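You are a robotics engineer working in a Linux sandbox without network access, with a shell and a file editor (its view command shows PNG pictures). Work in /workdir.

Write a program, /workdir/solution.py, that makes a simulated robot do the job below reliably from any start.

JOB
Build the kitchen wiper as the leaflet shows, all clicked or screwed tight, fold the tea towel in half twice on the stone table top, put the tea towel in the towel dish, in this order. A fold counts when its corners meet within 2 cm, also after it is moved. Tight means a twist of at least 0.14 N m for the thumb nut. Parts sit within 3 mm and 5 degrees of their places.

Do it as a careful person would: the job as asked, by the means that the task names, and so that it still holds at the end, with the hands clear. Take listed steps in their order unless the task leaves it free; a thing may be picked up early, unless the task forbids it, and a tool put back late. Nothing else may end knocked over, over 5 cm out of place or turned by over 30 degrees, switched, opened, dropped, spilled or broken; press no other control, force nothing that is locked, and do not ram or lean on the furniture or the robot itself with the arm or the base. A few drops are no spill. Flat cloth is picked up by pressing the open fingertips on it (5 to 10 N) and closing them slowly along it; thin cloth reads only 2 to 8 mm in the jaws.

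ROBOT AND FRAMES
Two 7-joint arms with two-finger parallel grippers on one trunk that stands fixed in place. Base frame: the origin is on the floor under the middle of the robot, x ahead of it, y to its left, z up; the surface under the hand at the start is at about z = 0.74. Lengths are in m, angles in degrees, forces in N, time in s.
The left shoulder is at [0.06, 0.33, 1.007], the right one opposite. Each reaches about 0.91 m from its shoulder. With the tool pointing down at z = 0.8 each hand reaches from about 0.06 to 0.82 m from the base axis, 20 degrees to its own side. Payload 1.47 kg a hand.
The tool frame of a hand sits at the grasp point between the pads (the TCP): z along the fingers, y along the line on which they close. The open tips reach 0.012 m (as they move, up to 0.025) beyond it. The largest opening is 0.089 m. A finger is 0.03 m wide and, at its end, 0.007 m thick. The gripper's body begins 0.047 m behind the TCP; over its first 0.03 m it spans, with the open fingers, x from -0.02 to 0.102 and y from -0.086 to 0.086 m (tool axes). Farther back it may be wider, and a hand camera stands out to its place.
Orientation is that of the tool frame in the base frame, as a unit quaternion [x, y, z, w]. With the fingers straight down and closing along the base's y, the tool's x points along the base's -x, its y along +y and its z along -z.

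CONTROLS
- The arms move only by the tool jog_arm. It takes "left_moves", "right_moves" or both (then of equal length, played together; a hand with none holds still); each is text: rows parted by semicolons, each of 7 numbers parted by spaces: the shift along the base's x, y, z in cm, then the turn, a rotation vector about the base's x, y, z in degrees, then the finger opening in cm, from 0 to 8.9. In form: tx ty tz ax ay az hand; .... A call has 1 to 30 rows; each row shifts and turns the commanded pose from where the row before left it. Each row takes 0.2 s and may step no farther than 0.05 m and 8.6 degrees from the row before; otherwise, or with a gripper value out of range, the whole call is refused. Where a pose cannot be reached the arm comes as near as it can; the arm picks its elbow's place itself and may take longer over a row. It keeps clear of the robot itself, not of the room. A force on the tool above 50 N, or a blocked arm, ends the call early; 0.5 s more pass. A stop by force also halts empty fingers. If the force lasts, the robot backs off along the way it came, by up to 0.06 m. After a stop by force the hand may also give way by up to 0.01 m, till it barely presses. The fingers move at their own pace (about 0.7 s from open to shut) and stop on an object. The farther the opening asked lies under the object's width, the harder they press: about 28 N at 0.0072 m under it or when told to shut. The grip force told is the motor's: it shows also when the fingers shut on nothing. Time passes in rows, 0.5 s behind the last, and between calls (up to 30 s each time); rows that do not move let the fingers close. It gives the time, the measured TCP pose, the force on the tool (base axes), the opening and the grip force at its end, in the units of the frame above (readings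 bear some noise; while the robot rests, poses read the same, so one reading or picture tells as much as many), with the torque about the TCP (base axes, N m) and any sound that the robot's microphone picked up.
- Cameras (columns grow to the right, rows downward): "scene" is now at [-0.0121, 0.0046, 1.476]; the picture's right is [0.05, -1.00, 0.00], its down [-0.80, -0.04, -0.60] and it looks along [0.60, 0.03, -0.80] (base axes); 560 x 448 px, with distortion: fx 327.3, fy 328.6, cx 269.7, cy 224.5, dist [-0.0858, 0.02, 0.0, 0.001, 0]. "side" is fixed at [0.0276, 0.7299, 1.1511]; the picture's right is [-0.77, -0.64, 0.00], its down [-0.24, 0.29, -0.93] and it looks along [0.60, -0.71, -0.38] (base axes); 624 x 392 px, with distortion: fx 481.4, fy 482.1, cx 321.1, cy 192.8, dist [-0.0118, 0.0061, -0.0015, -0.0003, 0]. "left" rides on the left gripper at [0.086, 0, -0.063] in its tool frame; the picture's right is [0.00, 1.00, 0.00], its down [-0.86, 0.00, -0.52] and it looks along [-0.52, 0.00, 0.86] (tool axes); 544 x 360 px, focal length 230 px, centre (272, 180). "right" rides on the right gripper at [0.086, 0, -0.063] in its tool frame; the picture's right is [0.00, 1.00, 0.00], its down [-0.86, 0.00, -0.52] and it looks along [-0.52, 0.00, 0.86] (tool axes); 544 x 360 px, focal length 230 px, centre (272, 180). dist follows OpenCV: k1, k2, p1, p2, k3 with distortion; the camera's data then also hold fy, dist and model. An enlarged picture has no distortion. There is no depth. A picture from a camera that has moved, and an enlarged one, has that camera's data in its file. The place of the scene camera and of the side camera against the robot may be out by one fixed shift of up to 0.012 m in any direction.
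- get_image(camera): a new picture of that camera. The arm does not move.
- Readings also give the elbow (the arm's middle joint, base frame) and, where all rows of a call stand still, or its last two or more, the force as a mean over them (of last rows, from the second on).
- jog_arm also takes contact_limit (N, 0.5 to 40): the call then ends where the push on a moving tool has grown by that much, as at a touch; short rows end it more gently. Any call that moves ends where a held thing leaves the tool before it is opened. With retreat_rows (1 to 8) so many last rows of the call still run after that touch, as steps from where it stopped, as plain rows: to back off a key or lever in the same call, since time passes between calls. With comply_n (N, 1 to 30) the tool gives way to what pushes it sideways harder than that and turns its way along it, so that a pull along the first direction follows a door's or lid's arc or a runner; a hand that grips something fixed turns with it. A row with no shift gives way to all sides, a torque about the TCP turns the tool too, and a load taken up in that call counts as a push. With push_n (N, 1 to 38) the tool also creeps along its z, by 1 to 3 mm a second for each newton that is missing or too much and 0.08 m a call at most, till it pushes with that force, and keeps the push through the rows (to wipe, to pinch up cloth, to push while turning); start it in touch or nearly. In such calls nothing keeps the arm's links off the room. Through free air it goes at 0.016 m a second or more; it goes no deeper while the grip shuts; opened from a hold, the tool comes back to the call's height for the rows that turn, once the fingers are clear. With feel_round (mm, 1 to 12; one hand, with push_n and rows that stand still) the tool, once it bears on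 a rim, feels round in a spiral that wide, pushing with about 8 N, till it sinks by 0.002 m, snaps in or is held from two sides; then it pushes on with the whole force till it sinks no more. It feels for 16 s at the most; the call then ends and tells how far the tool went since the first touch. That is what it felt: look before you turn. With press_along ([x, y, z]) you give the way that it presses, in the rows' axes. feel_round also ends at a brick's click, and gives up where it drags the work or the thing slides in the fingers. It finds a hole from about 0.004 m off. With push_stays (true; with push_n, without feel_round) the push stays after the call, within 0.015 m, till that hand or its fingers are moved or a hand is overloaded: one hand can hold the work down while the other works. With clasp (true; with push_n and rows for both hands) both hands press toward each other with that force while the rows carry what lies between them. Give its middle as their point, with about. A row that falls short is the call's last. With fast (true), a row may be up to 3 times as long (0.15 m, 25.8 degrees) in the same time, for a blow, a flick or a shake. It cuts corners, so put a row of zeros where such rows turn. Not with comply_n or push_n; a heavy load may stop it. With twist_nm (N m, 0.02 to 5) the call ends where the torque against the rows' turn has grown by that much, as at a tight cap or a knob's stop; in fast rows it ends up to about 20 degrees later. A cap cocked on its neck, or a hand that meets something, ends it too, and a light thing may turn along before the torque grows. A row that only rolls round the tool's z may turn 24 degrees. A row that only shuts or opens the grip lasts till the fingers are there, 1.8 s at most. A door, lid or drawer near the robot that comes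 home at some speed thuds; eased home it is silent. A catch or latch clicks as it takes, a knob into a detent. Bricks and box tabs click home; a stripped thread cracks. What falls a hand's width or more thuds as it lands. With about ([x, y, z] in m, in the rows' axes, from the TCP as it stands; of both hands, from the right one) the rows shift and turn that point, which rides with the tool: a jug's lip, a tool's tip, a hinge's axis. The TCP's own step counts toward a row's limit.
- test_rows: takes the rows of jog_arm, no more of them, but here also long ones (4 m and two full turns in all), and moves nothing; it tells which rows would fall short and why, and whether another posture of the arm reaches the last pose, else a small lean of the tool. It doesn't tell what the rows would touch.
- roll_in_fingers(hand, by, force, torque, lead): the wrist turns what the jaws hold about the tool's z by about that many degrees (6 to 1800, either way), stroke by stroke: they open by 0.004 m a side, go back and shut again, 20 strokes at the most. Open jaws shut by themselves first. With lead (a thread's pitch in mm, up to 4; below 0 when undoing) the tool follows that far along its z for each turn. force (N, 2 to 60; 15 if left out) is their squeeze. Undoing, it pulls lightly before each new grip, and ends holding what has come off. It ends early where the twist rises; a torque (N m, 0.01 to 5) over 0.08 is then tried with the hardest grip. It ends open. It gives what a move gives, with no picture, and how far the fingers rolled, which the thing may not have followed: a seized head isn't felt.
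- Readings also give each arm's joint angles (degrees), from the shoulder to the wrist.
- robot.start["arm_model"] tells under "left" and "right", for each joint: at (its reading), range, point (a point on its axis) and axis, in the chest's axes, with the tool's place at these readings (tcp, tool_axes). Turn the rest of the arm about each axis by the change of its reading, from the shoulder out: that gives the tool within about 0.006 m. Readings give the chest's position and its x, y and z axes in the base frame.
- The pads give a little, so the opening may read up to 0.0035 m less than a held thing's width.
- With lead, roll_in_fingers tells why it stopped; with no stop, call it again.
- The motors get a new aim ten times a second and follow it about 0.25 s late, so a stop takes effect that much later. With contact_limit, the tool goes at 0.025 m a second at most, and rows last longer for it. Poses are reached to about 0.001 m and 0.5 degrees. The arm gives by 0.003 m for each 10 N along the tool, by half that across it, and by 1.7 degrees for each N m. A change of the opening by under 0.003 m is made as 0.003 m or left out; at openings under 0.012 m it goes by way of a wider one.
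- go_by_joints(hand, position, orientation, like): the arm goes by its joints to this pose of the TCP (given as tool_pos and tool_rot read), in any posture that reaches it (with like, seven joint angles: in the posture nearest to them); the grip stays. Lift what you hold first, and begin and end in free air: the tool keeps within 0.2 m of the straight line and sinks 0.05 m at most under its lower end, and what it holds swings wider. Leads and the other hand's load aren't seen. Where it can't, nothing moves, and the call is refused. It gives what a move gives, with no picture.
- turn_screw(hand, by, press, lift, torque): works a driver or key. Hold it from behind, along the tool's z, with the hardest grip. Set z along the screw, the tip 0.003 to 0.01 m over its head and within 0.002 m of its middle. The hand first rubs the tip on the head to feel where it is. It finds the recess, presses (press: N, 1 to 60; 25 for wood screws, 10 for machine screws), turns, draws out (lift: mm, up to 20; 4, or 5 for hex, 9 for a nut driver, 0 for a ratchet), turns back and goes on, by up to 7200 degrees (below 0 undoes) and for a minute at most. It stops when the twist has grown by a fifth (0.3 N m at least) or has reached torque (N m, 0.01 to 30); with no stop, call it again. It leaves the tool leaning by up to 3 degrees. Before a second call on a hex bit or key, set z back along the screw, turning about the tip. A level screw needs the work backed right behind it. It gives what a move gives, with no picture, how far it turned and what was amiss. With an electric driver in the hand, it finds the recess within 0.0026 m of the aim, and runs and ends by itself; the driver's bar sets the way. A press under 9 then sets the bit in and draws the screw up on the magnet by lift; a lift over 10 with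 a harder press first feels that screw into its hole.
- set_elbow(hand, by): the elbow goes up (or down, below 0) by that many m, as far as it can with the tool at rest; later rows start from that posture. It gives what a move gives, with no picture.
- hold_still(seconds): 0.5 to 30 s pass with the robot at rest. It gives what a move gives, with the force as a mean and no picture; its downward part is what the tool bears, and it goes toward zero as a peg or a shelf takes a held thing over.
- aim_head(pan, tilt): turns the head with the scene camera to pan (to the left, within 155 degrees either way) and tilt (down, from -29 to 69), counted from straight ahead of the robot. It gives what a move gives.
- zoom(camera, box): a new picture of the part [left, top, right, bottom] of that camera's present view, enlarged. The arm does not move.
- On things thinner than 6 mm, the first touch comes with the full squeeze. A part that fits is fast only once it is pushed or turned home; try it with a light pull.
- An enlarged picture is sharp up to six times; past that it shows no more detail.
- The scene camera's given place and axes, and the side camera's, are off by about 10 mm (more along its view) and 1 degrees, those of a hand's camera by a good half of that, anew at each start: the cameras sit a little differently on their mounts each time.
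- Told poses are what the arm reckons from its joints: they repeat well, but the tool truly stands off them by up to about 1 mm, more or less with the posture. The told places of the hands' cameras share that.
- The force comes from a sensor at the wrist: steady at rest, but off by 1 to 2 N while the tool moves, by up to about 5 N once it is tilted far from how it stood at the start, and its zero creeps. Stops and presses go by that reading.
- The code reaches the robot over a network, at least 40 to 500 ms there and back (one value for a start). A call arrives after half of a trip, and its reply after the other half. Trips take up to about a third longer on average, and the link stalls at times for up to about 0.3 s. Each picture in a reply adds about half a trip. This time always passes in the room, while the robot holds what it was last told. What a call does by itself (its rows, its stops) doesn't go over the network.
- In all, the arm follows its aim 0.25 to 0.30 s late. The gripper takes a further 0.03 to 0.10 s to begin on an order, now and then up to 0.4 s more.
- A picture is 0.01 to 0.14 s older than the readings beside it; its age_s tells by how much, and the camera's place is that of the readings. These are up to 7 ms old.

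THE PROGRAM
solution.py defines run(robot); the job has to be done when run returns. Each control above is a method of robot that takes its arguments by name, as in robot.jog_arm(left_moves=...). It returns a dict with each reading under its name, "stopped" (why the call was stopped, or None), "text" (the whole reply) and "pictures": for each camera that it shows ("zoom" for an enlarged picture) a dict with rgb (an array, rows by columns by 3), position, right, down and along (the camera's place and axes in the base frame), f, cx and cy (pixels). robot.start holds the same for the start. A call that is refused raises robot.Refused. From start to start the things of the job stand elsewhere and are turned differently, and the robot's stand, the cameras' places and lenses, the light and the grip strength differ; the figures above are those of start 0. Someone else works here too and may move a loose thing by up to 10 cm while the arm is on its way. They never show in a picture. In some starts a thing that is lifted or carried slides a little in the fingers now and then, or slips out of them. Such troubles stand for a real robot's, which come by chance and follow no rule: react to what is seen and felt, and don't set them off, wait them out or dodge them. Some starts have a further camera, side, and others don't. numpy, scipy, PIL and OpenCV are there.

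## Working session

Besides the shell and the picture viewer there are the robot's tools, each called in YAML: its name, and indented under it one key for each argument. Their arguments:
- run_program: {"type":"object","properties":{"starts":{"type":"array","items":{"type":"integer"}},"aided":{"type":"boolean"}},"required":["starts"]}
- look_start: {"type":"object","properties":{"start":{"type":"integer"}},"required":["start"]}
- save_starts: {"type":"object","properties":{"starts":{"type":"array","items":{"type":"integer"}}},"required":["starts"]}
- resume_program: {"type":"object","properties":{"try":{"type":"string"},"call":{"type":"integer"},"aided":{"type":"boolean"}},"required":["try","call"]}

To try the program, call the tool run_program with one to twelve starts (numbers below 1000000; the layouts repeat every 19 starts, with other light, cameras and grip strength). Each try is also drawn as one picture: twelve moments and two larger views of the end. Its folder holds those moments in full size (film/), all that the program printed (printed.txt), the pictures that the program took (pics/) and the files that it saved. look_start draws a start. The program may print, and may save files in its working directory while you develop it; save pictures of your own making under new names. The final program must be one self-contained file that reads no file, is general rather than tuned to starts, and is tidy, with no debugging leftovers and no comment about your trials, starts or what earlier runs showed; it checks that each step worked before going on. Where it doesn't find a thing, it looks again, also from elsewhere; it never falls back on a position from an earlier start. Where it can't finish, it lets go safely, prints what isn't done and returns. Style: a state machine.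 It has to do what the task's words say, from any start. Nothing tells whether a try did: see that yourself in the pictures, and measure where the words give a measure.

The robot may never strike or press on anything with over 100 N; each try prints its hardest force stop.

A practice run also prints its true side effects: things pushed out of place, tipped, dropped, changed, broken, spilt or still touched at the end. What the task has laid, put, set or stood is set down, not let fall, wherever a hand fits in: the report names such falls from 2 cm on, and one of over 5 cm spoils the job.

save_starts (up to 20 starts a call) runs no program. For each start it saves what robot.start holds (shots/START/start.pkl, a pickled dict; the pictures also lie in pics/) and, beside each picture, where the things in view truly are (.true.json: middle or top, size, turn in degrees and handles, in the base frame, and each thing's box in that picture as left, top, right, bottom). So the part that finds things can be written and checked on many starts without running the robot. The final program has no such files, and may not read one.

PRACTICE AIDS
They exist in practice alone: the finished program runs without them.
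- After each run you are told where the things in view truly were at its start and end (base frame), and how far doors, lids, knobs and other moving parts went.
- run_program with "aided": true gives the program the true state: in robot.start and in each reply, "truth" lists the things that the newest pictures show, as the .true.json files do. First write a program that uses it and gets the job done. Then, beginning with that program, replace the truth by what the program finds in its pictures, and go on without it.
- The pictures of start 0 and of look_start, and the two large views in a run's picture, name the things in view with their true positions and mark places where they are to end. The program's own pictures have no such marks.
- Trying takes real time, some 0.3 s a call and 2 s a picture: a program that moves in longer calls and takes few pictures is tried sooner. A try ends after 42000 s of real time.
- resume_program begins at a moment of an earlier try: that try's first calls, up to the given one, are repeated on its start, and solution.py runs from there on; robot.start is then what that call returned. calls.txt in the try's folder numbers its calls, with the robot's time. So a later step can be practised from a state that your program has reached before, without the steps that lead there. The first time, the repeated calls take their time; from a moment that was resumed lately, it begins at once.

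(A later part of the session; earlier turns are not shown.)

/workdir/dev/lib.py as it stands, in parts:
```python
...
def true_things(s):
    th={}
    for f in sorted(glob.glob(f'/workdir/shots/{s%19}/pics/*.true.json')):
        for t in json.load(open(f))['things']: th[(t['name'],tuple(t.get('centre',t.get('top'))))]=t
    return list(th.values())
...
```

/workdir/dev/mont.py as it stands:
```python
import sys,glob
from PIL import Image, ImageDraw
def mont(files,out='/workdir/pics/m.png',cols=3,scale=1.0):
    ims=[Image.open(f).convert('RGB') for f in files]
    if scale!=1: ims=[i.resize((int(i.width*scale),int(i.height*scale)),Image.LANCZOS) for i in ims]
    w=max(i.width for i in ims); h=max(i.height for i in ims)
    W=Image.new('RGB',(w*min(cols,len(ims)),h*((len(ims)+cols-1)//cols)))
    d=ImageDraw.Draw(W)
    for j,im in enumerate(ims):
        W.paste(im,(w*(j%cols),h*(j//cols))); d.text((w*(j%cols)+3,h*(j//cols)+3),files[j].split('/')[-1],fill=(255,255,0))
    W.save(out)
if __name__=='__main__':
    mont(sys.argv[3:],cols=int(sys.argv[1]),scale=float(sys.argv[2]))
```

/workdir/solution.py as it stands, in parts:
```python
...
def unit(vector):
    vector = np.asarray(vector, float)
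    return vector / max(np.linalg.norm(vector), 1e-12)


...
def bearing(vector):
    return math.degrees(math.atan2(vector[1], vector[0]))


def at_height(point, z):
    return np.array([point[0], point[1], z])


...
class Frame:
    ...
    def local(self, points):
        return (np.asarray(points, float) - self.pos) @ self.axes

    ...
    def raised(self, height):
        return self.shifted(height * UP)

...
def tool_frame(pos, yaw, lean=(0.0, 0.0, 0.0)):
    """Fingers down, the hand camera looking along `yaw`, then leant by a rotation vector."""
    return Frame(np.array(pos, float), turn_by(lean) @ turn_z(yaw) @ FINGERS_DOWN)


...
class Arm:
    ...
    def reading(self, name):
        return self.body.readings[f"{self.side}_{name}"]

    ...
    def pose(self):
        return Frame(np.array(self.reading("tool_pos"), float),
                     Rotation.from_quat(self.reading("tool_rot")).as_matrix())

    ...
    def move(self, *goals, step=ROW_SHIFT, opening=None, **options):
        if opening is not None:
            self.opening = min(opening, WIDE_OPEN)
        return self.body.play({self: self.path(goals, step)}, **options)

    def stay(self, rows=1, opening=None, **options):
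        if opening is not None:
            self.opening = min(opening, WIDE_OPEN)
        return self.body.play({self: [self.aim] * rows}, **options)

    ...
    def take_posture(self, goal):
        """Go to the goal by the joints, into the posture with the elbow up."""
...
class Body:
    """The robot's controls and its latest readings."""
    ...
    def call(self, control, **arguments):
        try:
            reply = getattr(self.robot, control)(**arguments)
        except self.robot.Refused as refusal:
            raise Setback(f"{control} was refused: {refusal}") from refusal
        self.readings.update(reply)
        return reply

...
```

```bash
cd /workdir/dev; cat p3_parts.py; cat lib.py
```

```text
# ---------------------------------------------------------------- the wiper's parts
# All parts have z = 0 at their underside. In the head's frame x runs along the head and y
# towards the end of the handle. Lengths in this section are in mm.

STUDS, PEGS = (-24, 24), (-108, -68, 68, 108)
PAD_PEGS, EYE = (102, 138), 186


def rounded_section(y, half_width, bottom, top, radius):
    """A cross-section of the handle, with rounded corners."""
    return np.array([[side * (half_width - radius + radius * math.cos(angle)), y,
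                      level + way * radius * math.sin(angle)]
                     for side in (-1, 1) for way, level in ((-1, bottom + radius), (1, top - radius))
                     for angle in np.radians([0, 30, 60, 90])]) * MM


def stud(x, bottom):
    return turned([(2.9, bottom), (2.9, 32.5), (1.8, 34)], x, count=12)


def peg(x, bottom):
    return turned([(3, bottom), (3, 25), (2.2, 25.8)], x, count=12)


HEAD_PLATE = np.vstack([block((-120, 120), (-15, 15), (1, 6)), block((-119, 119), (-14, 14), (0, 7))])
STRIP_LIP = block((-120.5, 120.5), (15, 20), (0, 11))
HANDLE_SOLIDS = [
    np.vstack([block((-36.9, 36.9), (-14.5, 14.3), (19.3, 24)), block((-11, 11), (44.8,), (19.3, 24))]),
    np.vstack([rounded_section(y, 10.6, 8.5, 24, 1.5) for y in (36.8, 68)]),
    np.vstack([rounded_section(y, half, 0, 24, 5.5)
               for y, half in ((62, 11.2), (100, 16.9), (140.5, 16.9), (171.6, 13.6))]),
    turned([(16, 0), (16, 15.6)], 0, EYE)]


@dataclass(frozen=True, eq=False)
class Kind:
    """A kind of part: how it looks, where its body is, and how it is gripped."""

    name: str
    count: int
    shape: Shape
    body: list
    colour: str
    height: float
    grip_width: float
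    grip_point: tuple = (0, 0)
    grip_floor: float = 0.8
    long_axis: float = None

    @property
    def is_round(self):
        return self.long_axis is None


def round_kind(name, count, profile, mixes, colour, shape=None, **grip):
    solid = turned(profile)
    radii, heights = zip(*profile)
    return Kind(name, count, shape or Shape([solid], mixes), [solid], colour, max(heights),
                2 * max(radii), **grip)


HEAD = Kind("wiper head", 1,
            Shape([HEAD_PLATE] + [peg(x, 7) for x in PEGS], (RED,), blinds=[stud(x, 7) for x in STUDS]),
            [HEAD_PLATE] + [stud(x, 7) for x in STUDS] + [peg(x, 7) for x in PEGS],
            "red", 7, 30, long_axis=0)
STRIP = Kind("rubber strip", 1,
             Shape([block((-120.5, 120.5), (-28, 17), (4,))], (BLUE,),
                   [ring(3.65, 4, x) for x in STUDS + PEGS], [STRIP_LIP]),
             [block((-120.5, 120.5), (-28, 20), (0, 4)), STRIP_LIP],
             "blue", 4, 48, grip_point=(0, -4), grip_floor=0.3, long_axis=0)
BAR = Kind("clamp bar", 1,
           Shape([block((-120, 120), (-14.5, 14.5), (0, 8))], (RED,),
                 [ring(3.6, 8, x) for x in STUDS + PEGS]),
           [block((-120, 120), (-14.5, 14.5), (0, 8))], "red", 8, 29, long_axis=0)
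HANDLE = Kind("wiper handle", 1,
              Shape(HANDLE_SOLIDS, (RED,), [ring(3.7, 24, x) for x in STUDS] + [ring(7.9, 15.5, 0, EYE)]),
              HANDLE_SOLIDS, "red", 20, 34, grip_point=(0, 110), grip_floor=4, long_axis=90)
BUTTON = round_kind("black button", 4, [(7.9, 0), (7.9, 8.8), (6, 10.8)], (DARK,), "black")
NUT = round_kind("thumb nut", 2, [(10.65, 0), (10.65, 12)], (YELLOW,), "yellow")
PAD = round_kind("grip pad", 2, [(12.5, 0), (12.5, 8), (10.7, 9.8)], ((-2, 0, 2), DARK), "blue")
EYELET = round_kind("hanging eyelet", 1, [(10.8, 0), (10.8, 18)], (), "white", grip_floor=10,
                    shape=Shape([ring(10.75, 17.6)], (BRIGHT,), [ring(4.4, 17)]))
KINDS = (HEAD, STRIP, BAR, HANDLE, BUTTON, NUT, PAD, EYELET)


@dataclass(eq=False)
class Part:
    kind: Kind
    frame: Frame
    merit: float = 0.0

    @property
    def middle(self):
        return self.frame.world(np.array([*self.kind.grip_point, self.kind.height / 2]) * MM)

    @property
    def solids(self):
        return [self.frame.world(points) for points in self.kind.body]


# ---------------------------------------------------------------- finding things


def disc(radius):
    span = np.arange(-math.ceil(radius), math.ceil(radius) + 1)
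    return (np.hypot(*np.meshgrid(span, span)) <= radius).astype(np.uint8)


class Plan:
    """A view redrawn as seen from straight above; rows run along x and columns along y."""

    def __init__(self, view, low, high, z, step=MM, blinds=()):
        self.view, self.low, self.z, self.step = view, np.array(low[:2], float), z, step
        rows, columns = (np.arange(a, b, step) for a, b in zip(low[:2], high[:2]))
        points = np.stack(np.broadcast_arrays(rows[:, None], columns, z), axis=-1)
        u, v = np.moveaxis(view.project(points).astype(np.float32), -1, 0)
        free = np.full(view.rgb.shape[:2], 255, np.uint8)
        for blind in [*view.blinds, *blinds]:
            cv2.fillConvexPoly(free, np.clip(view.hull(blind), -2e4, 2e4).astype(np.int32), 0)
        rays = points - view.camera.pos
        steep = -rays[..., 2] > 0.45 * np.hypot(rays[..., 0], rays[..., 1])
        self.seen = steep & (cv2.remap(free, u, v, cv2.INTER_LINEAR) == 255)
        shrink = max(0.5, 0.4 * step / view.pixel_size(view.on_level(view.size / 2, z)))
        self.colour = cv2.remap(cv2.GaussianBlur(view.colour, (0, 0), shrink), u, v, cv2.INTER_LINEAR)
        self.colour /= self.bare_top()

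    def bare_top(self):
        """The colour that the table top has at each place, shadows included."""
        red, green, blue = np.moveaxis(self.colour, -1, 0)
        stone = self.seen & (green > 0.62) & (abs(red - green) < 0.08) & (abs(blue - green + 0.03) < 0.1)
        size = (int(0.07 / self.step) | 1,) * 2
        weight = stone.astype(np.float32)
        total = cv2.blur(self.colour * weight[..., None], size)
        return (total + 0.02) / (cv2.blur(weight, size)[..., None] + 0.02)

    def point(self, column, row):
        return np.array([*(self.low + self.step * np.array([row, column])), self.z])

    def points(self, mask):
        return np.c_[self.low + self.step * np.argwhere(mask), np.full(int(mask.sum()), self.z)]

    def pixels(self, points):
        return ((np.asarray(points)[..., :2] - self.low) / self.step)[..., ::-1]

    def mask(self, colour):
        red, green, blue = np.moveaxis(self.colour, -1, 0)
        if colour == "red":
            found = (red - green > 0.3) & (green - blue < 0.28) & (red > 1.45 * green)
        elif colour == "yellow":
            found = (green - blue > 0.28) & (red > 0.97 * green)
        elif colour == "blue":
            found = blue - red > 0.09 + 0.05 * green
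        elif colour == "green":
            found = (2 * green - red - blue > 0.16 * green + 0.02) & (green > 1.04 * red) & (green < 0.85)
        elif colour == "black":
            found = (self.colour.max(axis=2) < 0.58) & (red < green + 0.1) & (blue > 0.8 * green)
        else:
            found = self.white_rings()
        return found & self.seen

    def white_rings(self):
        """Discs round the places where a bright ring encloses a darker hole."""
        light = self.colour[..., 2] * 0.5 + self.colour[..., 1] * 0.5
        scale = MM / self.step
        hole, inner, outer = (np.pad(disc(r * scale), math.ceil(10 * scale) - math.ceil(r * scale))
                              .astype(np.float32) for r in (3, 6, 10))
        band = (outer - inner) / (outer - inner).sum()
        rim = cv2.filter2D(light, -1, band)
        unevenness = np.sqrt(np.maximum(cv2.filter2D(light ** 2, -1, band) - rim ** 2, 0))
        depth = rim - cv2.filter2D(light, -1, hole / hole.sum())
        tint = cv2.filter2D(abs(self.colour[..., 0] - self.colour[..., 2]), -1, band)
        cores = (rim > 1.04) & (depth > 0.2 + unevenness) & (tint < 0.2)
        return cv2.dilate(cores.astype(np.uint8), disc(9 * scale)) > 0


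def blobs(mask, smallest, largest=np.inf):
    """The connected patches of a mask whose area in pixels lies between the bounds."""
    count, labels, stats, _ = cv2.connectedComponentsWithStats(mask.astype(np.uint8))
    return [labels == index for index in range(1, count)
            if smallest <= stats[index, cv2.CC_STAT_AREA] <= largest]


def round_guesses(kind, plan):
    radius = kind.grip_width / 2 * MM / plan.step
    mask = cv2.morphologyEx(plan.mask(kind.colour).astype(np.uint8), cv2.MORPH_CLOSE, disc(radius / 3))
    mask = cv2.morphologyEx(mask, cv2.MORPH_OPEN, disc(radius / 2))
    for blob in blobs(mask, 1.2 * radius ** 2, 9 * radius ** 2):
        yield Frame.level(at_height(plan.points(blob).mean(axis=0), TABLE_Z))


def main_directions(plan, blob):
    """The bearings of a patch's long axis and of its longest straight sides."""
    points = plan.points(blob)[:, :2]
    directions = [bearing(np.linalg.eigh(np.cov(points.T))[1][:, 1])]
    contour = max(cv2.findContours(blob.astype(np.uint8), cv2.RETR_EXTERNAL, cv2.CHAIN_APPROX_NONE)[0], key=len)
    corners = cv2.approxPolyDP(contour, 6 * MM / plan.step, True)[:, 0, ::-1] * plan.step
    for side in sorted(np.roll(corners, 1, axis=0) - corners, key=np.linalg.norm, reverse=True)[:6]:
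        if np.linalg.norm(side) > 0.06 and all(abs(wrap(bearing(side) - known, 180)) > 4 for known in directions):
            directions.append(bearing(side))
    return directions


def long_guesses(kind, plan):
    """Slide the part's footprint over each large patch of its colour."""
    mask = cv2.morphologyEx(plan.mask(kind.colour).astype(np.uint8), cv2.MORPH_CLOSE, disc(2 * MM / plan.step))
    half = round(0.21 / plan.step)
    for blob in blobs(mask, 0.0025 / plan.step ** 2):
        signs = np.where(blob, 1.0, -1.0 * (plan.seen & (mask == 0))).astype(np.float32)
        left, top, width, height = cv2.boundingRect(blob.astype(np.uint8))
        signs = np.pad(signs, 2 * half)[top:top + height + 4 * half, left:left + width + 4 * half]
        guesses = []
        for direction, flip in itertools.product(main_directions(plan, blob), (0, 180)):
            turn = Frame.level([0, 0, 0], direction - kind.long_axis + flip)
            footprint = np.zeros((2 * half + 1,) * 2, np.uint8)
            for solid in kind.body:
                pixels = turn.world(solid)[:, 1::-1] / plan.step + half
                cv2.fillConvexPoly(footprint, pixels[hull_order(pixels)].round().astype(np.int32), 1)
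            stencil = 1.5 * footprint - 0.5 * cv2.dilate(footprint, disc(8 * MM / plan.step))
            scores = cv2.matchTemplate(signs, stencil.astype(np.float32), cv2.TM_CCORR)
            _, score, _, (column, row) = cv2.minMaxLoc(scores / stencil.__abs__().sum())
            place = plan.point(left + column - half, top + row - half)
            guesses.append((score, Frame(at_height(place, TABLE_Z), turn.axes)))
        guesses.sort(key=lambda guess: -guess[0])
        for score, frame in guesses[:1 if kind is HANDLE else 4]:
            if score > max(0.42, guesses[0][0] - 0.15):
                yield frame


def has_studs(view, frame):
    """Tells the head, with two grey studs among its red pegs, from the clamp bar."""
    def redness(xs):
        pixels = view.project(frame.world(block(xs, (0,), (11, 14, 17))))
        columns, rows = pixels[view.shows(pixels)].round().astype(int).T
        red, green, _ = view.colour[rows, columns].T
        return np.mean((red - green) / (red + green + 0.1)) if len(rows) else np.nan
    return bool(redness(PEGS) - redness(STUDS) > 0.17)


def find_parts(view, kinds, low, high, blinds=(), freedom=ON_TABLE):
    """The parts of these kinds that the view shows between two corners of the table."""
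    found, plans = [], {}
    for kind in kinds:
        z = TABLE_Z + (kind.height if kind is EYELET or not kind.is_round else kind.height / 2) * MM
        style = (round(z / 0.01), MM if kind.is_round else 2 * MM)
        if style not in plans:
            plans[style] = Plan(view, low, high, z, style[1], blinds)
        guesses = (round_guesses if kind.is_round else long_guesses)(kind, plans[style])
        parts = [Part(kind, *fit_shape(kind.shape, guess, [view], freedom,
                                       (2.5 if kind.is_round else 6) * MM, blinds)) for guess in guesses]
        for part in sorted(parts, key=lambda part: -part.merit):
            repeated = any(other.kind is kind and distance(other.middle, part.middle) < 0.02 for other in found)
            mistaken = kind in (HEAD, BAR) and has_studs(view, part.frame) != (kind is HEAD)
            if part.merit > 0.5 and not repeated and not mistaken:
                found.append(part)
    return found


def mount_error(sightings):
    """How a hand camera really sits, from (part, views) pairs: each view fits its own frame first."""
    matches, frames = [], []
    for part, views in sightings:
        for view in views:
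            frame, merit = fit_shape(part.kind.shape, part.frame, [view], (20, 20, 15, 0.7, 0.7, 10), 12 * MM)
            match = Match.find(view, part.kind.shape, frame, MM)
            if merit > 0.6 and len(match.points) > 60:
                matches.append((len(frames), match))
        frames.append(part.frame)

    def misses(values):
        error = nudged(NO_ERROR, values[:6])
        placed = [nudged(frame, [x, y, 0, 0, 0, yaw]) for frame, (x, y, yaw) in zip(frames, values[6:].reshape(-1, 3))]
        return np.concatenate([match.misses(placed[index], match.view.told @ error) for index, match in matches]
                              + [0.01 * values])

    if len({match.view.told.pos.tobytes() for _, match in matches}) < 3:
        raise Setback("too few clear views to find out how the hand camera sits")
    values = optimize.least_squares(misses, np.zeros(6 + 3 * len(frames)), loss="soft_l1").x
    result = optimize.least_squares(misses, values, loss="cauchy", f_scale=0.5)
    if np.median(abs(result.fun)) > 0.6:
        raise Setback("the views of the hand camera do not agree")
    return nudged(NO_ERROR, result.x[:6])
import glob,os,pickle,json,sys
_d=os.path.dirname(os.path.abspath(__file__))
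for _f in sorted(glob.glob(_d+'/p[0-9]*.py')):
    exec(compile(open(_f).read(),_f,'exec'))
np.set_printoptions(precision=4,suppress=True,linewidth=170)
from PIL import Image
def overlay(view,items,scale=2):
    im=cv2.resize(np.clip(view.colour*140,0,255).astype(np.uint8),None,fx=scale,fy=scale,interpolation=cv2.INTER_CUBIC)
    for shape,frame,*bl in items:
        for p in view.outline(shape,frame,*bl)[3]:
            cv2.circle(im,tuple(np.round(((p+0.5)*scale-0.5)*8).astype(int).tolist()),6,(0,255,0),-1,cv2.LINE_AA,3)
    return im
def sheet(ims,cols=3,out='/workdir/pics/m.png',scale=1):
    if scale!=1: ims=[cv2.resize(i,None,fx=scale,fy=scale,interpolation=cv2.INTER_AREA) for i in ims]
    h=max(i.shape[0] for i in ims); w=max(i.shape[1] for i in ims)
    W=np.zeros((h*((len(ims)+cols-1)//cols),w*min(cols,len(ims)),3),np.uint8)
    for j,i in enumerate(ims): W[h*(j//cols):h*(j//cols)+i.shape[0],w*(j%cols):w*(j%cols)+i.shape[1]]=i
    Image.fromarray(W).save(out)
def load_pic(path):
    p=json.load(open(path[:-4]+'.json')); p['rgb']=np.array(Image.open(path).convert('RGB')); return p
def true_things(s):
    th={}
    for f in sorted(glob.glob(f'/workdir/shots/{s%19}/pics/*.true.json')):
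        for t in json.load(open(f))['things']: th[(t['name'],tuple(t.get('centre',t.get('top'))))]=t
    return list(th.values())
def true_frame(t):
    f=Frame.level(at_height(t['centre'],0.74),t['yaw'])
    o={'rubber strip':4,'wiper handle':-93.75}.get(t['name'],0)
    return Frame(f.world([0,o*MM,0]),f.axes)
```

```bash
cd /workdir/dev; cat t_det.py t_env.py x4.py x_base.py; ls ../shots/16 ../shots/16/pics; python3 -c "
import json
d=json.load(open('/workdir/shots/16/pics/000_scene.true.json'))
for t in d['things']: print(t)
print([k for k in d if k!='things'])
"
```

```text
from lib import *
import time
for run in sorted(glob.glob('/workdir/runs/006_*')):
    s=int(run.split('start')[1]); T=[t for t in true_things(s) if 'centre' in t and 'yaw' in t]
    pics=[load_pic(f) for f in sorted(glob.glob(run+'/pics/*zoom.png'))]
    L=pics[3:15]; t0=time.time()
    V=[View(p,NO_ERROR,0.089) for p in L]
    found=[p for v in V for p in find_parts(v,(HANDLE,BAR,HEAD),(0.2,-0.35),(0.95,0.68),freedom=(30,30,15,0,0,20))]
    best=[max([p for p in found if p.kind is k],key=lambda p:p.merit) for k in (HANDLE,BAR,HEAD) if any(p.kind is k for p in found)]
    t1=time.time()
    E=mount_error([(replace(p,frame=Frame.level(at_height(p.frame.pos,0.74),p.frame.yaw)),V) for p in best]); t2=time.time()
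    print(s,len(found),[round(p.merit,2) for p in best],'err',E.pos*1000,rotation_vector(E.axes))
    V=[View(p,E,0.089) for p in L]
    found=[p for v in V for p in find_parts(v,KINDS,(0.2,-0.35),(0.95,0.68))]; t3=time.time()
    used=set(); line=[]
    for t in T:
        f=true_frame(t); m=[p for p in found if p.kind.name==t['name'] and distance(p.frame.pos,f.pos)<0.012 and (p.kind.is_round or abs(wrap(p.frame.yaw-f.yaw,180 if p.kind in(HEAD,BAR) else 360))<5)]
        used|=set(map(id,m))
        line.append('%s %d/%.1f/%.2f'%(t['name'].split()[1],len(m),np.median([distance(p.frame.pos,f.pos) for p in m])*1000 if m else -1,np.median([p.merit for p in m]) if m else 0))
    print('  ',' '.join(line))
    print('   false',[(p.kind.name.split()[1],*p.frame.pos[:2].round(2).tolist(),round(p.merit,2)) for p in found if id(p) not in used],'times %.1f %.1f %.1f'%(t1-t0,t2-t1,t3-t2))
from lib import *
import time
ERR={1:([3.9165,-3.4291,2.039],[-0.3736,-0.0814,0.212]),11:([5.2413,2.1476,-5.5549],[0.2414,0.5357,0.1062]),15:([1.1827,-3.5818,1.2345],[-0.4951,0.1804,-0.2063]),17:([2.4671,-8.652,0.9857],[0.4105,0.36,0.4061]),4:([-2.8077,0.59,11.2158],[-0.313,-0.4417,-0.2255]),7:([-5.9652,-0.1632,-2.5418],[0.3332,-0.3606,-0.3254])}
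def raised_points(views):
    sift=cv2.SIFT_create(contrastThreshold=0.02); feats=[]
    for v in views:
        k,d=sift.detectAndCompute(np.clip(v.colour[...,1]*140,0,255).astype(np.uint8),None)
        feats.append((np.array([p.pt for p in k]),d))
    out=[]
    for (a,(pa,da)),(b,(pb,db)) in itertools.combinations(zip(views,feats),2):
        if np.linalg.norm(a.camera.pos-b.camera.pos)<0.05: continue
        m=[(x.queryIdx,x.trainIdx) for x,y in cv2.BFMatcher().knnMatch(da,db,2) if x.distance<0.8*y.distance]
        for i,j in m:
            ra,rb=[unit(v.camera.axes@np.r_[(p-v.centre)/v.focal,1]) for v,p in((a,pa[i]),(b,pb[j]))]
            t=np.linalg.lstsq(np.c_[ra,-rb],b.camera.pos-a.camera.pos,rcond=None)[0]
            A,B=a.camera.pos+t[0]*ra,b.camera.pos+t[1]*rb
            if t.min()>0.1 and np.linalg.norm(A-B)<0.003: out.append((A+B)/2)
    return np.array(out)
if __name__=='__main__':
  ims=[]
  for run in sorted(glob.glob('/workdir/runs/006_*')):
    s=int(run.split('start')[1]); E=nudged(NO_ERROR,sum(ERR[s],[]))
    pics=[load_pic(f) for f in sorted(glob.glob(run+'/pics/*zoom.png'))]
    V=[View(p,E,0.089) for p in pics[3:15]]
    t0=time.time(); P=raised_points(V); P=P[(P[:,2]>0.78)&(P[:,2]<1.2)&(P[:,0]>0.55)&(P[:,0]<1.15)]
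    A=np.c_[np.ones(len(P)),P[:,1]-0.2,P[:,2]-0.74]
    c=optimize.least_squares(lambda c:A@c-P[:,0],[np.median(P[:,0]),0,0],loss='cauchy',f_scale=0.005).x
    k=abs(A@c-P[:,0])<0.006
    tt=[t for t in true_things(s) if 'stone' in t['name']][0]['top']
    print(s,len(P),k.sum(),c,'y',P[k,1].min().round(3),P[k,1].max().round(3),'z',P[k,2].max().round(3),tt,round(time.time()-t0,1))
    # rectify leaflet
    for v in (V[2],V[3],V[6]):
        ys=np.arange(0.7,-0.2,-0.002); zs=np.arange(0.36,-0.03,-0.002)
        Q=np.stack(np.broadcast_arrays(c[0]+c[1]*(ys[None]-0.2)+c[2]*zs[:,None],ys[None],0.74+zs[:,None]),-1)
        uv=v.project(Q).astype(np.float32); im=cv2.remap(np.clip(v.colour*140,0,255).astype(np.uint8),uv[...,0],uv[...,1],1)
        for p in P[k]: cv2.circle(im,(int((0.7-p[1])/0.002),int((1.1-p[2])/0.002)),1,(0,255,0))
        ims.append(im)
  sheet(ims,3)
def run(robot):
    b=Body(robot)
    def halves(a):
        for box in ([0,0,300,250],[244,0,544,250],[122,120,422,360]):
            b.call('zoom',camera=a.side,box=box)
    b.right.take_posture(tool_frame([0.38,-0.42,1.08],20))
    halves(b.right)
    a=b.left
    a.take_posture(tool_frame([0.36,0.08,1.08],0)); halves(a)
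    a.move(tool_frame([0.60,0.10,1.08],130,lean_towards(0,20))); halves(a)
    a.move(tool_frame([0.64,0.33,1.08],215,lean_towards(0,20))); halves(a)
    a.move(tool_frame([0.36,0.42,1.08],-20)); halves(a)
    b.right.move(tool_frame([0.62,-0.25,1.08],180,lean_towards(0,10))); halves(b.right)
import math, pickle, json
import numpy as np, cv2
from scipy.spatial.transform import Rotation as Rot
DOWN=Rot.from_quat([0,1,0,0])
def down(yaw=0,tilt=0):
    return Rot.from_euler('z',yaw,degrees=True)*Rot.from_euler('y',-tilt,degrees=True)*DOWN
class Bot:
    def __init__(s,robot):
        s.robot=robot; s.r=dict(robot.start); s.grip={h:s.r[h+'_grip_width'] for h in('left','right')}
    def call(s,name,**k):
        r=getattr(s.robot,name)(**k); s.r.update(r); s.last=r; return r
    def pos(s,h): return np.array(s.r[h+'_tool_pos'],float)
    def rot(s,h): return Rot.from_quat(s.r[h+'_tool_rot'])
    def rows(s,h,p=None,R=None,g=None,step=0.04,n=None):
        d=np.zeros(3) if p is None else np.array(p)-s.pos(h)
        a=np.zeros(3) if R is None else (R*s.rot(h).inv()).as_rotvec(degrees=True)
        if g is not None: s.grip[h]=g
        n=n or max(1,math.ceil(np.linalg.norm(d)/step),math.ceil(np.linalg.norm(a)/8))
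        return [list(d*100/n)+list(a/n)+[min(8.9,s.grip[h]*100)]]*n
    def jog(s,left=None,right=None,**k):
        for h,rows in(('left',left),('right',right)):
            if rows: k[h+'_moves']='; '.join(' '.join('%.4f'%v for v in r) for r in rows)
        return s.call('jog_arm',**k)
    def move(s,h,p=None,R=None,g=None,step=0.04,**k):
        rows=s.rows(h,p,R,g,step)
        for i in range(0,len(rows),30):
            r=s.jog(**{h:rows[i:i+30]},**k)
            if r['stopped']: print('stopped',r['stopped']); break
        return r
    def zoom_at(s,h,p,z=3):
        R=s.rot(h); c=s.pos(h)+R.apply([0.086,0,-0.063]); d=R.inv().apply(np.array(p)-c)
        w=d@[-0.516,0,0.8565]; u=272+230*d[1]/w; v=180+230*(d@[-0.8565,0,-0.516])/w
        a,b=272/z,180/z
        u=min(max(u,a),544-a); v=min(max(v,b),360-b)
        return s.call('zoom',camera=h,box=[round(u-a),round(v-b),round(u+a),round(v+b)])
    def show(s,h,tag=''):
        r=s.r; print(tag,'t',r['time_s'],r[h+'_tool_pos'],r[h+'_tool_rot'],'F',r[h+'_contact_force'],'T',r[h+'_torque'],'g',r[h+'_grip_width'],r[h+'_finger_force'],r[h+'_joint angles'],s.last.get('stopped'))
    def extra(s):
        print('   >>',' | '.join(l for l in s.last['text'].split('\n') if not any(l.startswith(k) for k in('left_','right_','chest','head pan','time_s'))))
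def truth(r,name): return [t for t in r['truth'] if t['name']==name]
../shots/16:
pics
start.pkl

../shots/16/pics:
000_left.json
000_left.png
000_left.true.json
000_right.json
000_right.png
000_right.true.json
000_scene.json
000_scene.png
000_scene.true.json
000_side.json
000_side.png
000_side.true.json
{'name': 'wiper head', 'centre': [0.45, 0.135, 0.757], 'size': [0.24, 0.03, 0.034], 'yaw': -90.0, 'tilt': 0, 'foot_top_z': [0.74, 0.774], 'box': [188, 214, 265, 224]}
{'name': 'rubber strip', 'centre': [0.38, 0.081, 0.746], 'size': [0.241, 0.048, 0.011], 'yaw': -83.0, 'tilt': 0, 'foot_top_z': [0.74, 0.751], 'box': [202, 226, 284, 252]}
{'name': 'clamp bar', 'centre': [0.63, 0.113, 0.744], 'size': [0.24, 0.029, 0.008], 'yaw': -94.0, 'tilt': 0, 'foot_top_z': [0.74, 0.748], 'box': [202, 170, 272, 182]}
{'name': 'wiper handle', 'centre': [0.503, 0.353, 0.754], 'size': [0.074, 0.217, 0.029], 'yaw': -90.0, 'tilt': 0, 'foot_top_z': [0.74, 0.769], 'box': [141, 179, 172, 233]}
{'name': 'black button', 'centre': [0.355, 0.54, 0.745], 'size': [0.016, 0.016, 0.011], 'yaw': -107.0, 'tilt': 0, 'foot_top_z': [0.74, 0.751], 'box': [89, 244, 97, 250]}
{'name': 'black button', 'centre': [0.357, 0.403, 0.745], 'size': [0.016, 0.016, 0.011], 'yaw': 57.0, 'tilt': 0, 'foot_top_z': [0.74, 0.751], 'box': [132, 243, 139, 249]}
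{'name': 'black button', 'centre': [0.556, 0.456, 0.745], 'size': [0.016, 0.016, 0.011], 'yaw': 22.0, 'tilt': 0, 'foot_top_z': [0.74, 0.751]}
{'name': 'black button', 'centre': [0.388, 0.476, 0.745], 'size': [0.016, 0.016, 0.011], 'yaw': 69.0, 'tilt': 0, 'foot_top_z': [0.74, 0.751], 'box': [112, 234, 119, 240]}
{'name': 'thumb nut', 'centre': [0.349, 0.28, 0.746], 'size': [0.022, 0.022, 0.012], 'yaw': 142.0, 'tilt': 0, 'foot_top_z': [0.74, 0.752], 'box': [171, 244, 179, 252]}
{'name': 'thumb nut', 'centre': [0.514, 0.075, 0.746], 'size': [0.022, 0.022, 0.012], 'yaw': 85.0, 'tilt': 0, 'foot_top_z': [0.74, 0.752], 'box': [243, 198, 250, 206]}
{'name': 'grip pad', 'centre': [0.621, -0.039, 0.745], 'size': [0.025, 0.025, 0.01], 'yaw': 74.0, 'tilt': 0, 'foot_top_z': [0.74, 0.75], 'box': [277, 174, 284, 181]}
{'name': 'grip pad', 'centre': [0.562, 0.107, 0.745], 'size': [0.025, 0.025, 0.01], 'yaw': 92.0, 'tilt': 0, 'foot_top_z': [0.74, 0.75], 'box': [234, 187, 242, 195]}
{'name': 'hanging eyelet', 'centre': [0.559, 0.222, 0.749], 'size': [0.022, 0.021, 0.018], 'yaw': 80.0, 'tilt': 0, 'foot_top_z': [0.74, 0.758], 'box': [200, 187, 207, 195]}
{'name': 'tea towel', 'centre': [0.545, -0.135, 0.755], 'corners': [[0.675, -0.168, 0.741], [0.508, -0.031, 0.747], [0.449, -0.081, 0.747], [0.599, -0.298, 0.741]], 'top_z': 0.789, 'own_corners': [[0.497, -0.034, 0.741], [0.465, -0.105, 0.741], [0.609, -0.286, 0.741], [0.666, -0.107, 0.741]], 'lies_open': 0.41, 'box': [280, 164, 357, 219]}
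{'name': 'stone table top', 'top': [0.64, 0.0, 0.74], 'size': [1.38, 0.7], 'yaw': -90.0}
{'name': 'towel dish', 'top': [0.495, -0.45, 0.744], 'size': [0.164, 0.23], 'yaw': -111.0}
['time_s']
```

View /workdir/start0/pics/000_scene.png

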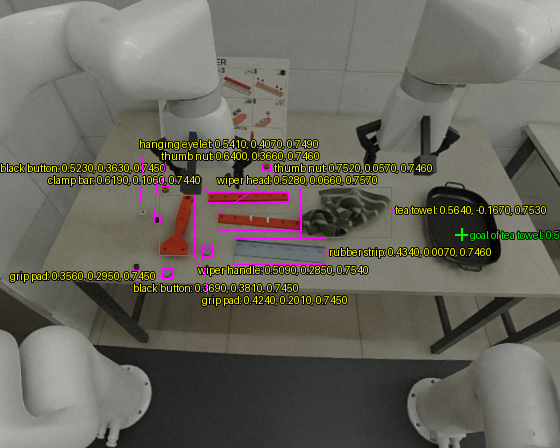

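```bash
cd /workdir/dev; cat > t_tw0.py <<'E'
from lib import *
for s in range(19):
    T=true_things(s); t=[t for t in T if t['name']=='tea towel'][0]; tab=[t for t in T if 'stone' in t['name']][0]['top']
    c=np.array(t['own_corners']); 
    print(s,t['lies_open'],t['top_z'],'table',tab[:2],[ (round(p[0]-tab[0],3),round(p[1]-tab[1],3),round((p[2]-0.74)*1000)) for p in c.tolist()],[round(float(np.linalg.norm(c[i]-c[(i+1)%4])),3) for i in range(4)])
E
python3 t_tw0.py; python3 mont.py 3 1 $(ls ../runs/006_start{1,4,7,11,15,17}/pics/*zoom.png | awk 'NR%18==5')
```

```text
0 0.36 0.786 table [0.69, -0.05] [(-0.163, -0.045, 1), (-0.204, -0.095, 1), (-0.063, -0.261, 1), (-0.036, -0.058, 1)] [0.065, 0.218, 0.205, 0.128]
1 0.41 0.789 table [0.79, -0.05] [(-0.143, -0.034, 1), (-0.175, -0.105, 1), (-0.031, -0.286, 1), (0.026, -0.106, 1)] [0.078, 0.231, 0.189, 0.184]
2 0.41 0.789 table [0.69, -0.05] [(-0.143, -0.034, 1), (-0.175, -0.105, 1), (-0.031, -0.286, 1), (0.026, -0.107, 1)] [0.078, 0.231, 0.188, 0.184]
3 0.37 0.799 table [0.64, 0.0] [(-0.115, -0.025, 1), (-0.154, -0.098, 1), (-0.02, -0.236, 1), (0.009, -0.071, 1)] [0.083, 0.192, 0.168, 0.132]
4 0.38 0.786 table [0.74, 0.0] [(-0.139, -0.039, 1), (-0.17, -0.086, 1), (-0.031, -0.267, 1), (-0.037, -0.141, 19)] [0.056, 0.228, 0.127, 0.145]
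5 0.42 0.787 table [0.64, -0.05] [(-0.076, -0.031, 1), (-0.087, -0.142, 4), (-0.007, -0.301, 1), (0.092, -0.112, 1)] [0.112, 0.178, 0.213, 0.187]
6 0.41 0.789 table [0.59, 0.0] [(-0.143, -0.034, 1), (-0.175, -0.105, 1), (-0.031, -0.286, 1), (0.026, -0.106, 1)] [0.078, 0.231, 0.189, 0.184]
7 0.41 0.789 table [0.69, -0.15] [(-0.143, -0.034, 1), (-0.175, -0.105, 1), (-0.031, -0.286, 1), (0.026, -0.107, 1)] [0.078, 0.231, 0.188, 0.184]
8 0.41 0.789 table [0.69, 0.05] [(-0.143, -0.034, 1), (-0.175, -0.105, 1), (-0.031, -0.286, 1), (0.026, -0.107, 1)] [0.078, 0.231, 0.188, 0.184]
9 0.41 0.789 table [0.74, -0.15] [(-0.143, -0.034, 1), (-0.175, -0.105, 1), (-0.031, -0.286, 1), (0.026, -0.107, 1)] [0.078, 0.231, 0.188, 0.184]
10 0.33 0.796 table [0.69, -0.05] [(-0.122, -0.033, 1), (-0.153, -0.096, 4), (-0.02, -0.259, 1), (0.035, -0.111, 1)] [0.07, 0.21, 0.158, 0.175]
11 0.38 0.785 table [0.59, 0.0] [(-0.12, -0.039, 1), (-0.159, -0.129, 4), (-0.021, -0.274, 1), (0.038, -0.093, 1)] [0.098, 0.2, 0.19, 0.167]
12 0.37 0.799 table [0.69, -0.05] [(-0.133, -0.026, 1), (-0.156, -0.064, 29), (-0.049, -0.251, 1), (-0.007, -0.055, 1)] [0.053, 0.217, 0.2, 0.129]
13 0.4 0.785 table [0.74, -0.05] [(-0.154, -0.006, 1), (-0.195, -0.065, 1), (-0.038, -0.248, 1), (-0.053, -0.112, 27)] [0.072, 0.241, 0.139, 0.149]
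14 0.41 0.789 table [0.74, 0.05] [(-0.143, -0.034, 1), (-0.175, -0.105, 1), (-0.031, -0.286, 1), (0.026, -0.107, 1)] [0.078, 0.231, 0.188, 0.184]
15 0.4 0.78 table [0.64, 0.0] [(-0.131, -0.024, 1), (-0.166, -0.07, 1), (-0.027, -0.257, 1), (0.033, -0.074, 1)] [0.058, 0.233, 0.193, 0.171]
16 0.41 0.789 table [0.64, 0.0] [(-0.143, -0.034, 1), (-0.175, -0.105, 1), (-0.031, -0.286, 1), (0.026, -0.107, 1)] [0.078, 0.231, 0.188, 0.184]
17 0.36 0.793 table [0.74, -0.05] [(-0.153, -0.045, 1), (-0.193, -0.107, 15), (-0.03, -0.235, 1), (0.011, -0.091, 1)] [0.075, 0.208, 0.15, 0.17]
18 0.41 0.789 table [0.64, 0.0] [(-0.129, -0.022, 1), (-0.169, -0.084, 1), (-0.006, -0.244, 2), (-0.001, -0.157, 29)] [0.074, 0.228, 0.091, 0.188]
```

View /workdir/pics/m.png

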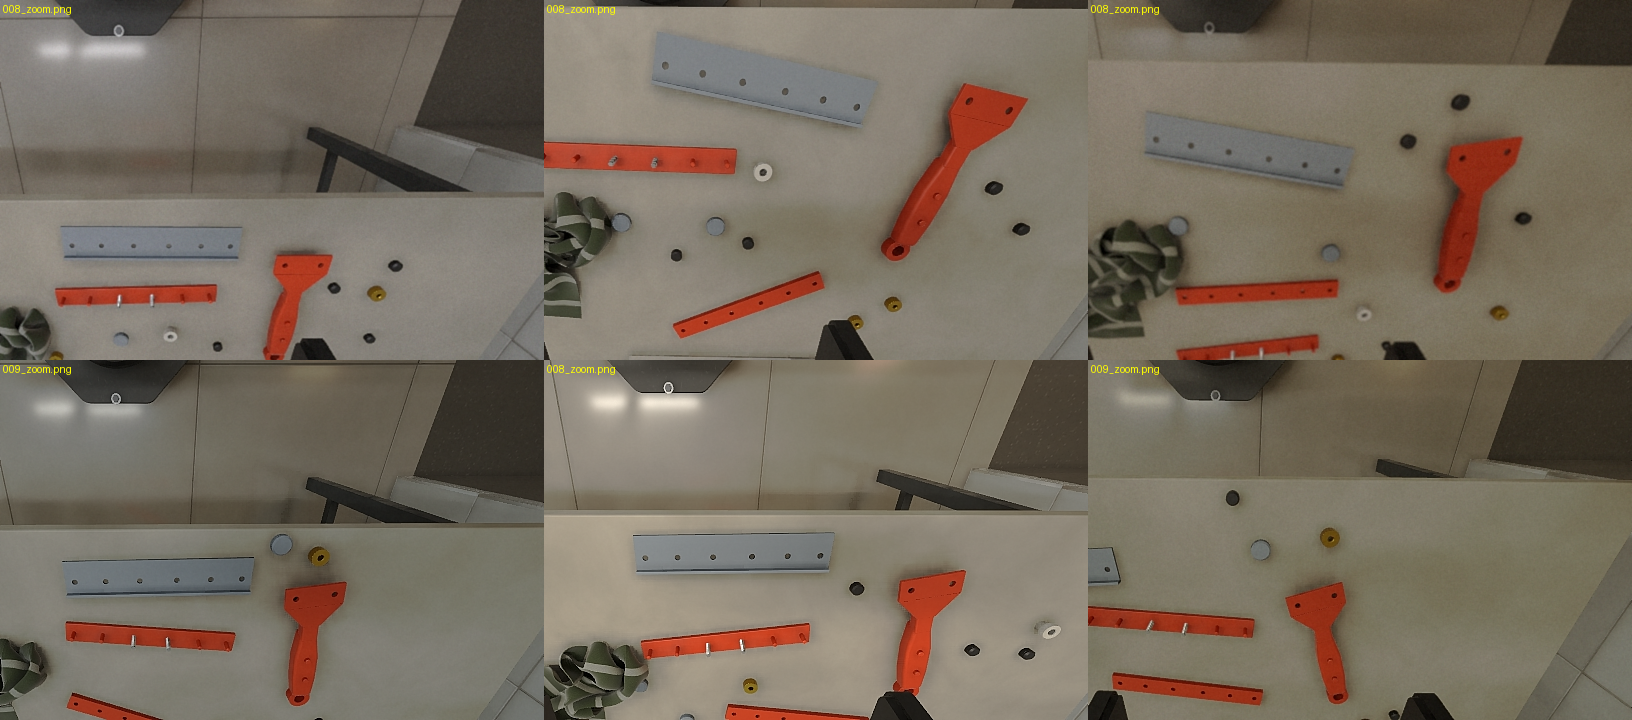

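```bash
cd /workdir/dev; cat > xh.py <<'E'


import pickle
def truth(b,name): return [t for t in b.readings['truth'] if t['name']==name]
def extra(r): return ' | '.join(l for l in r['text'].split('\n') if not any(l.startswith(k) for k in('left_','right_','chest','head pan','time_s')))
def show(a,tag='',r=None):
    print(tag,'t',a.body.readings['time_s'],a.pose.pos.round(4),'F',a.force,'T',a.reading('torque'),'g',a.width,a.reading('finger_force'),extra(r) if r else '')
def zoom_at(a,p,z=2):
    d=(a.pose@NOMINAL_MOUNT).local(p); u,v=272+230*d[0]/d[2],180+230*d[1]/d[2]
    w,h=272/z,180/z; u=min(max(u,w),544-w); v=min(max(v,h),360-h)
    return a.body.call('zoom',camera=a.side,box=[round(u-w),round(v-h),round(u+w),round(v+h)])
E
cat > x5.py <<'E'
def run(robot):
    b=Body(robot); R=b.right; L=b.left
    t=truth(b,'tea towel')[0]; c=np.array(t['own_corners']); mid=np.array(t['centre'])
    L.take_posture(tool_frame([0.40,0.35,1.08],-60))
    R.take_posture(tool_frame([mid[0]-0.02,mid[1]-0.08,0.98],90))
    zoom_at(R,mid,1.3)
    R.move(tool_frame([mid[0]+0.08,mid[1]-0.02,0.98],180))
    zoom_at(R,mid,1.3)
    # pinch corner 2
    inward=unit(at_height(mid-c[2],0))
    p=c[2]+0.025*inward
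    yaw=bearing(inward)
    print('yaw',yaw)
    R.move(tool_frame(at_height(p,0.80),yaw),opening=0.04)
    zoom_at(R,p,1.5)
    r=R.move(tool_frame(at_height(p,0.755),yaw),contact_limit=4); show(R,'touch',r)
    r=R.stay(4,push_n=7); show(R,'push',r)
    for o in (0.03,0.02,0.01,0.0):
        r=R.stay(2,opening=o,push_n=7); show(R,'close',r)
    R.move(R.aim.raised(0.05)); show(R,'lift'); zoom_at(R,R.pose.pos,1.5)
    R.move(tool_frame([mid[0],mid[1],1.2],yaw),step=0.03); show(R,'high')
    b.call('get_image',camera='scene'); print(truth(b,'tea towel'))
E
cat p0*.py p1*.py p2*.py p3*.py xh.py x5.py > ../solution.py
```

```text
(no output)
```

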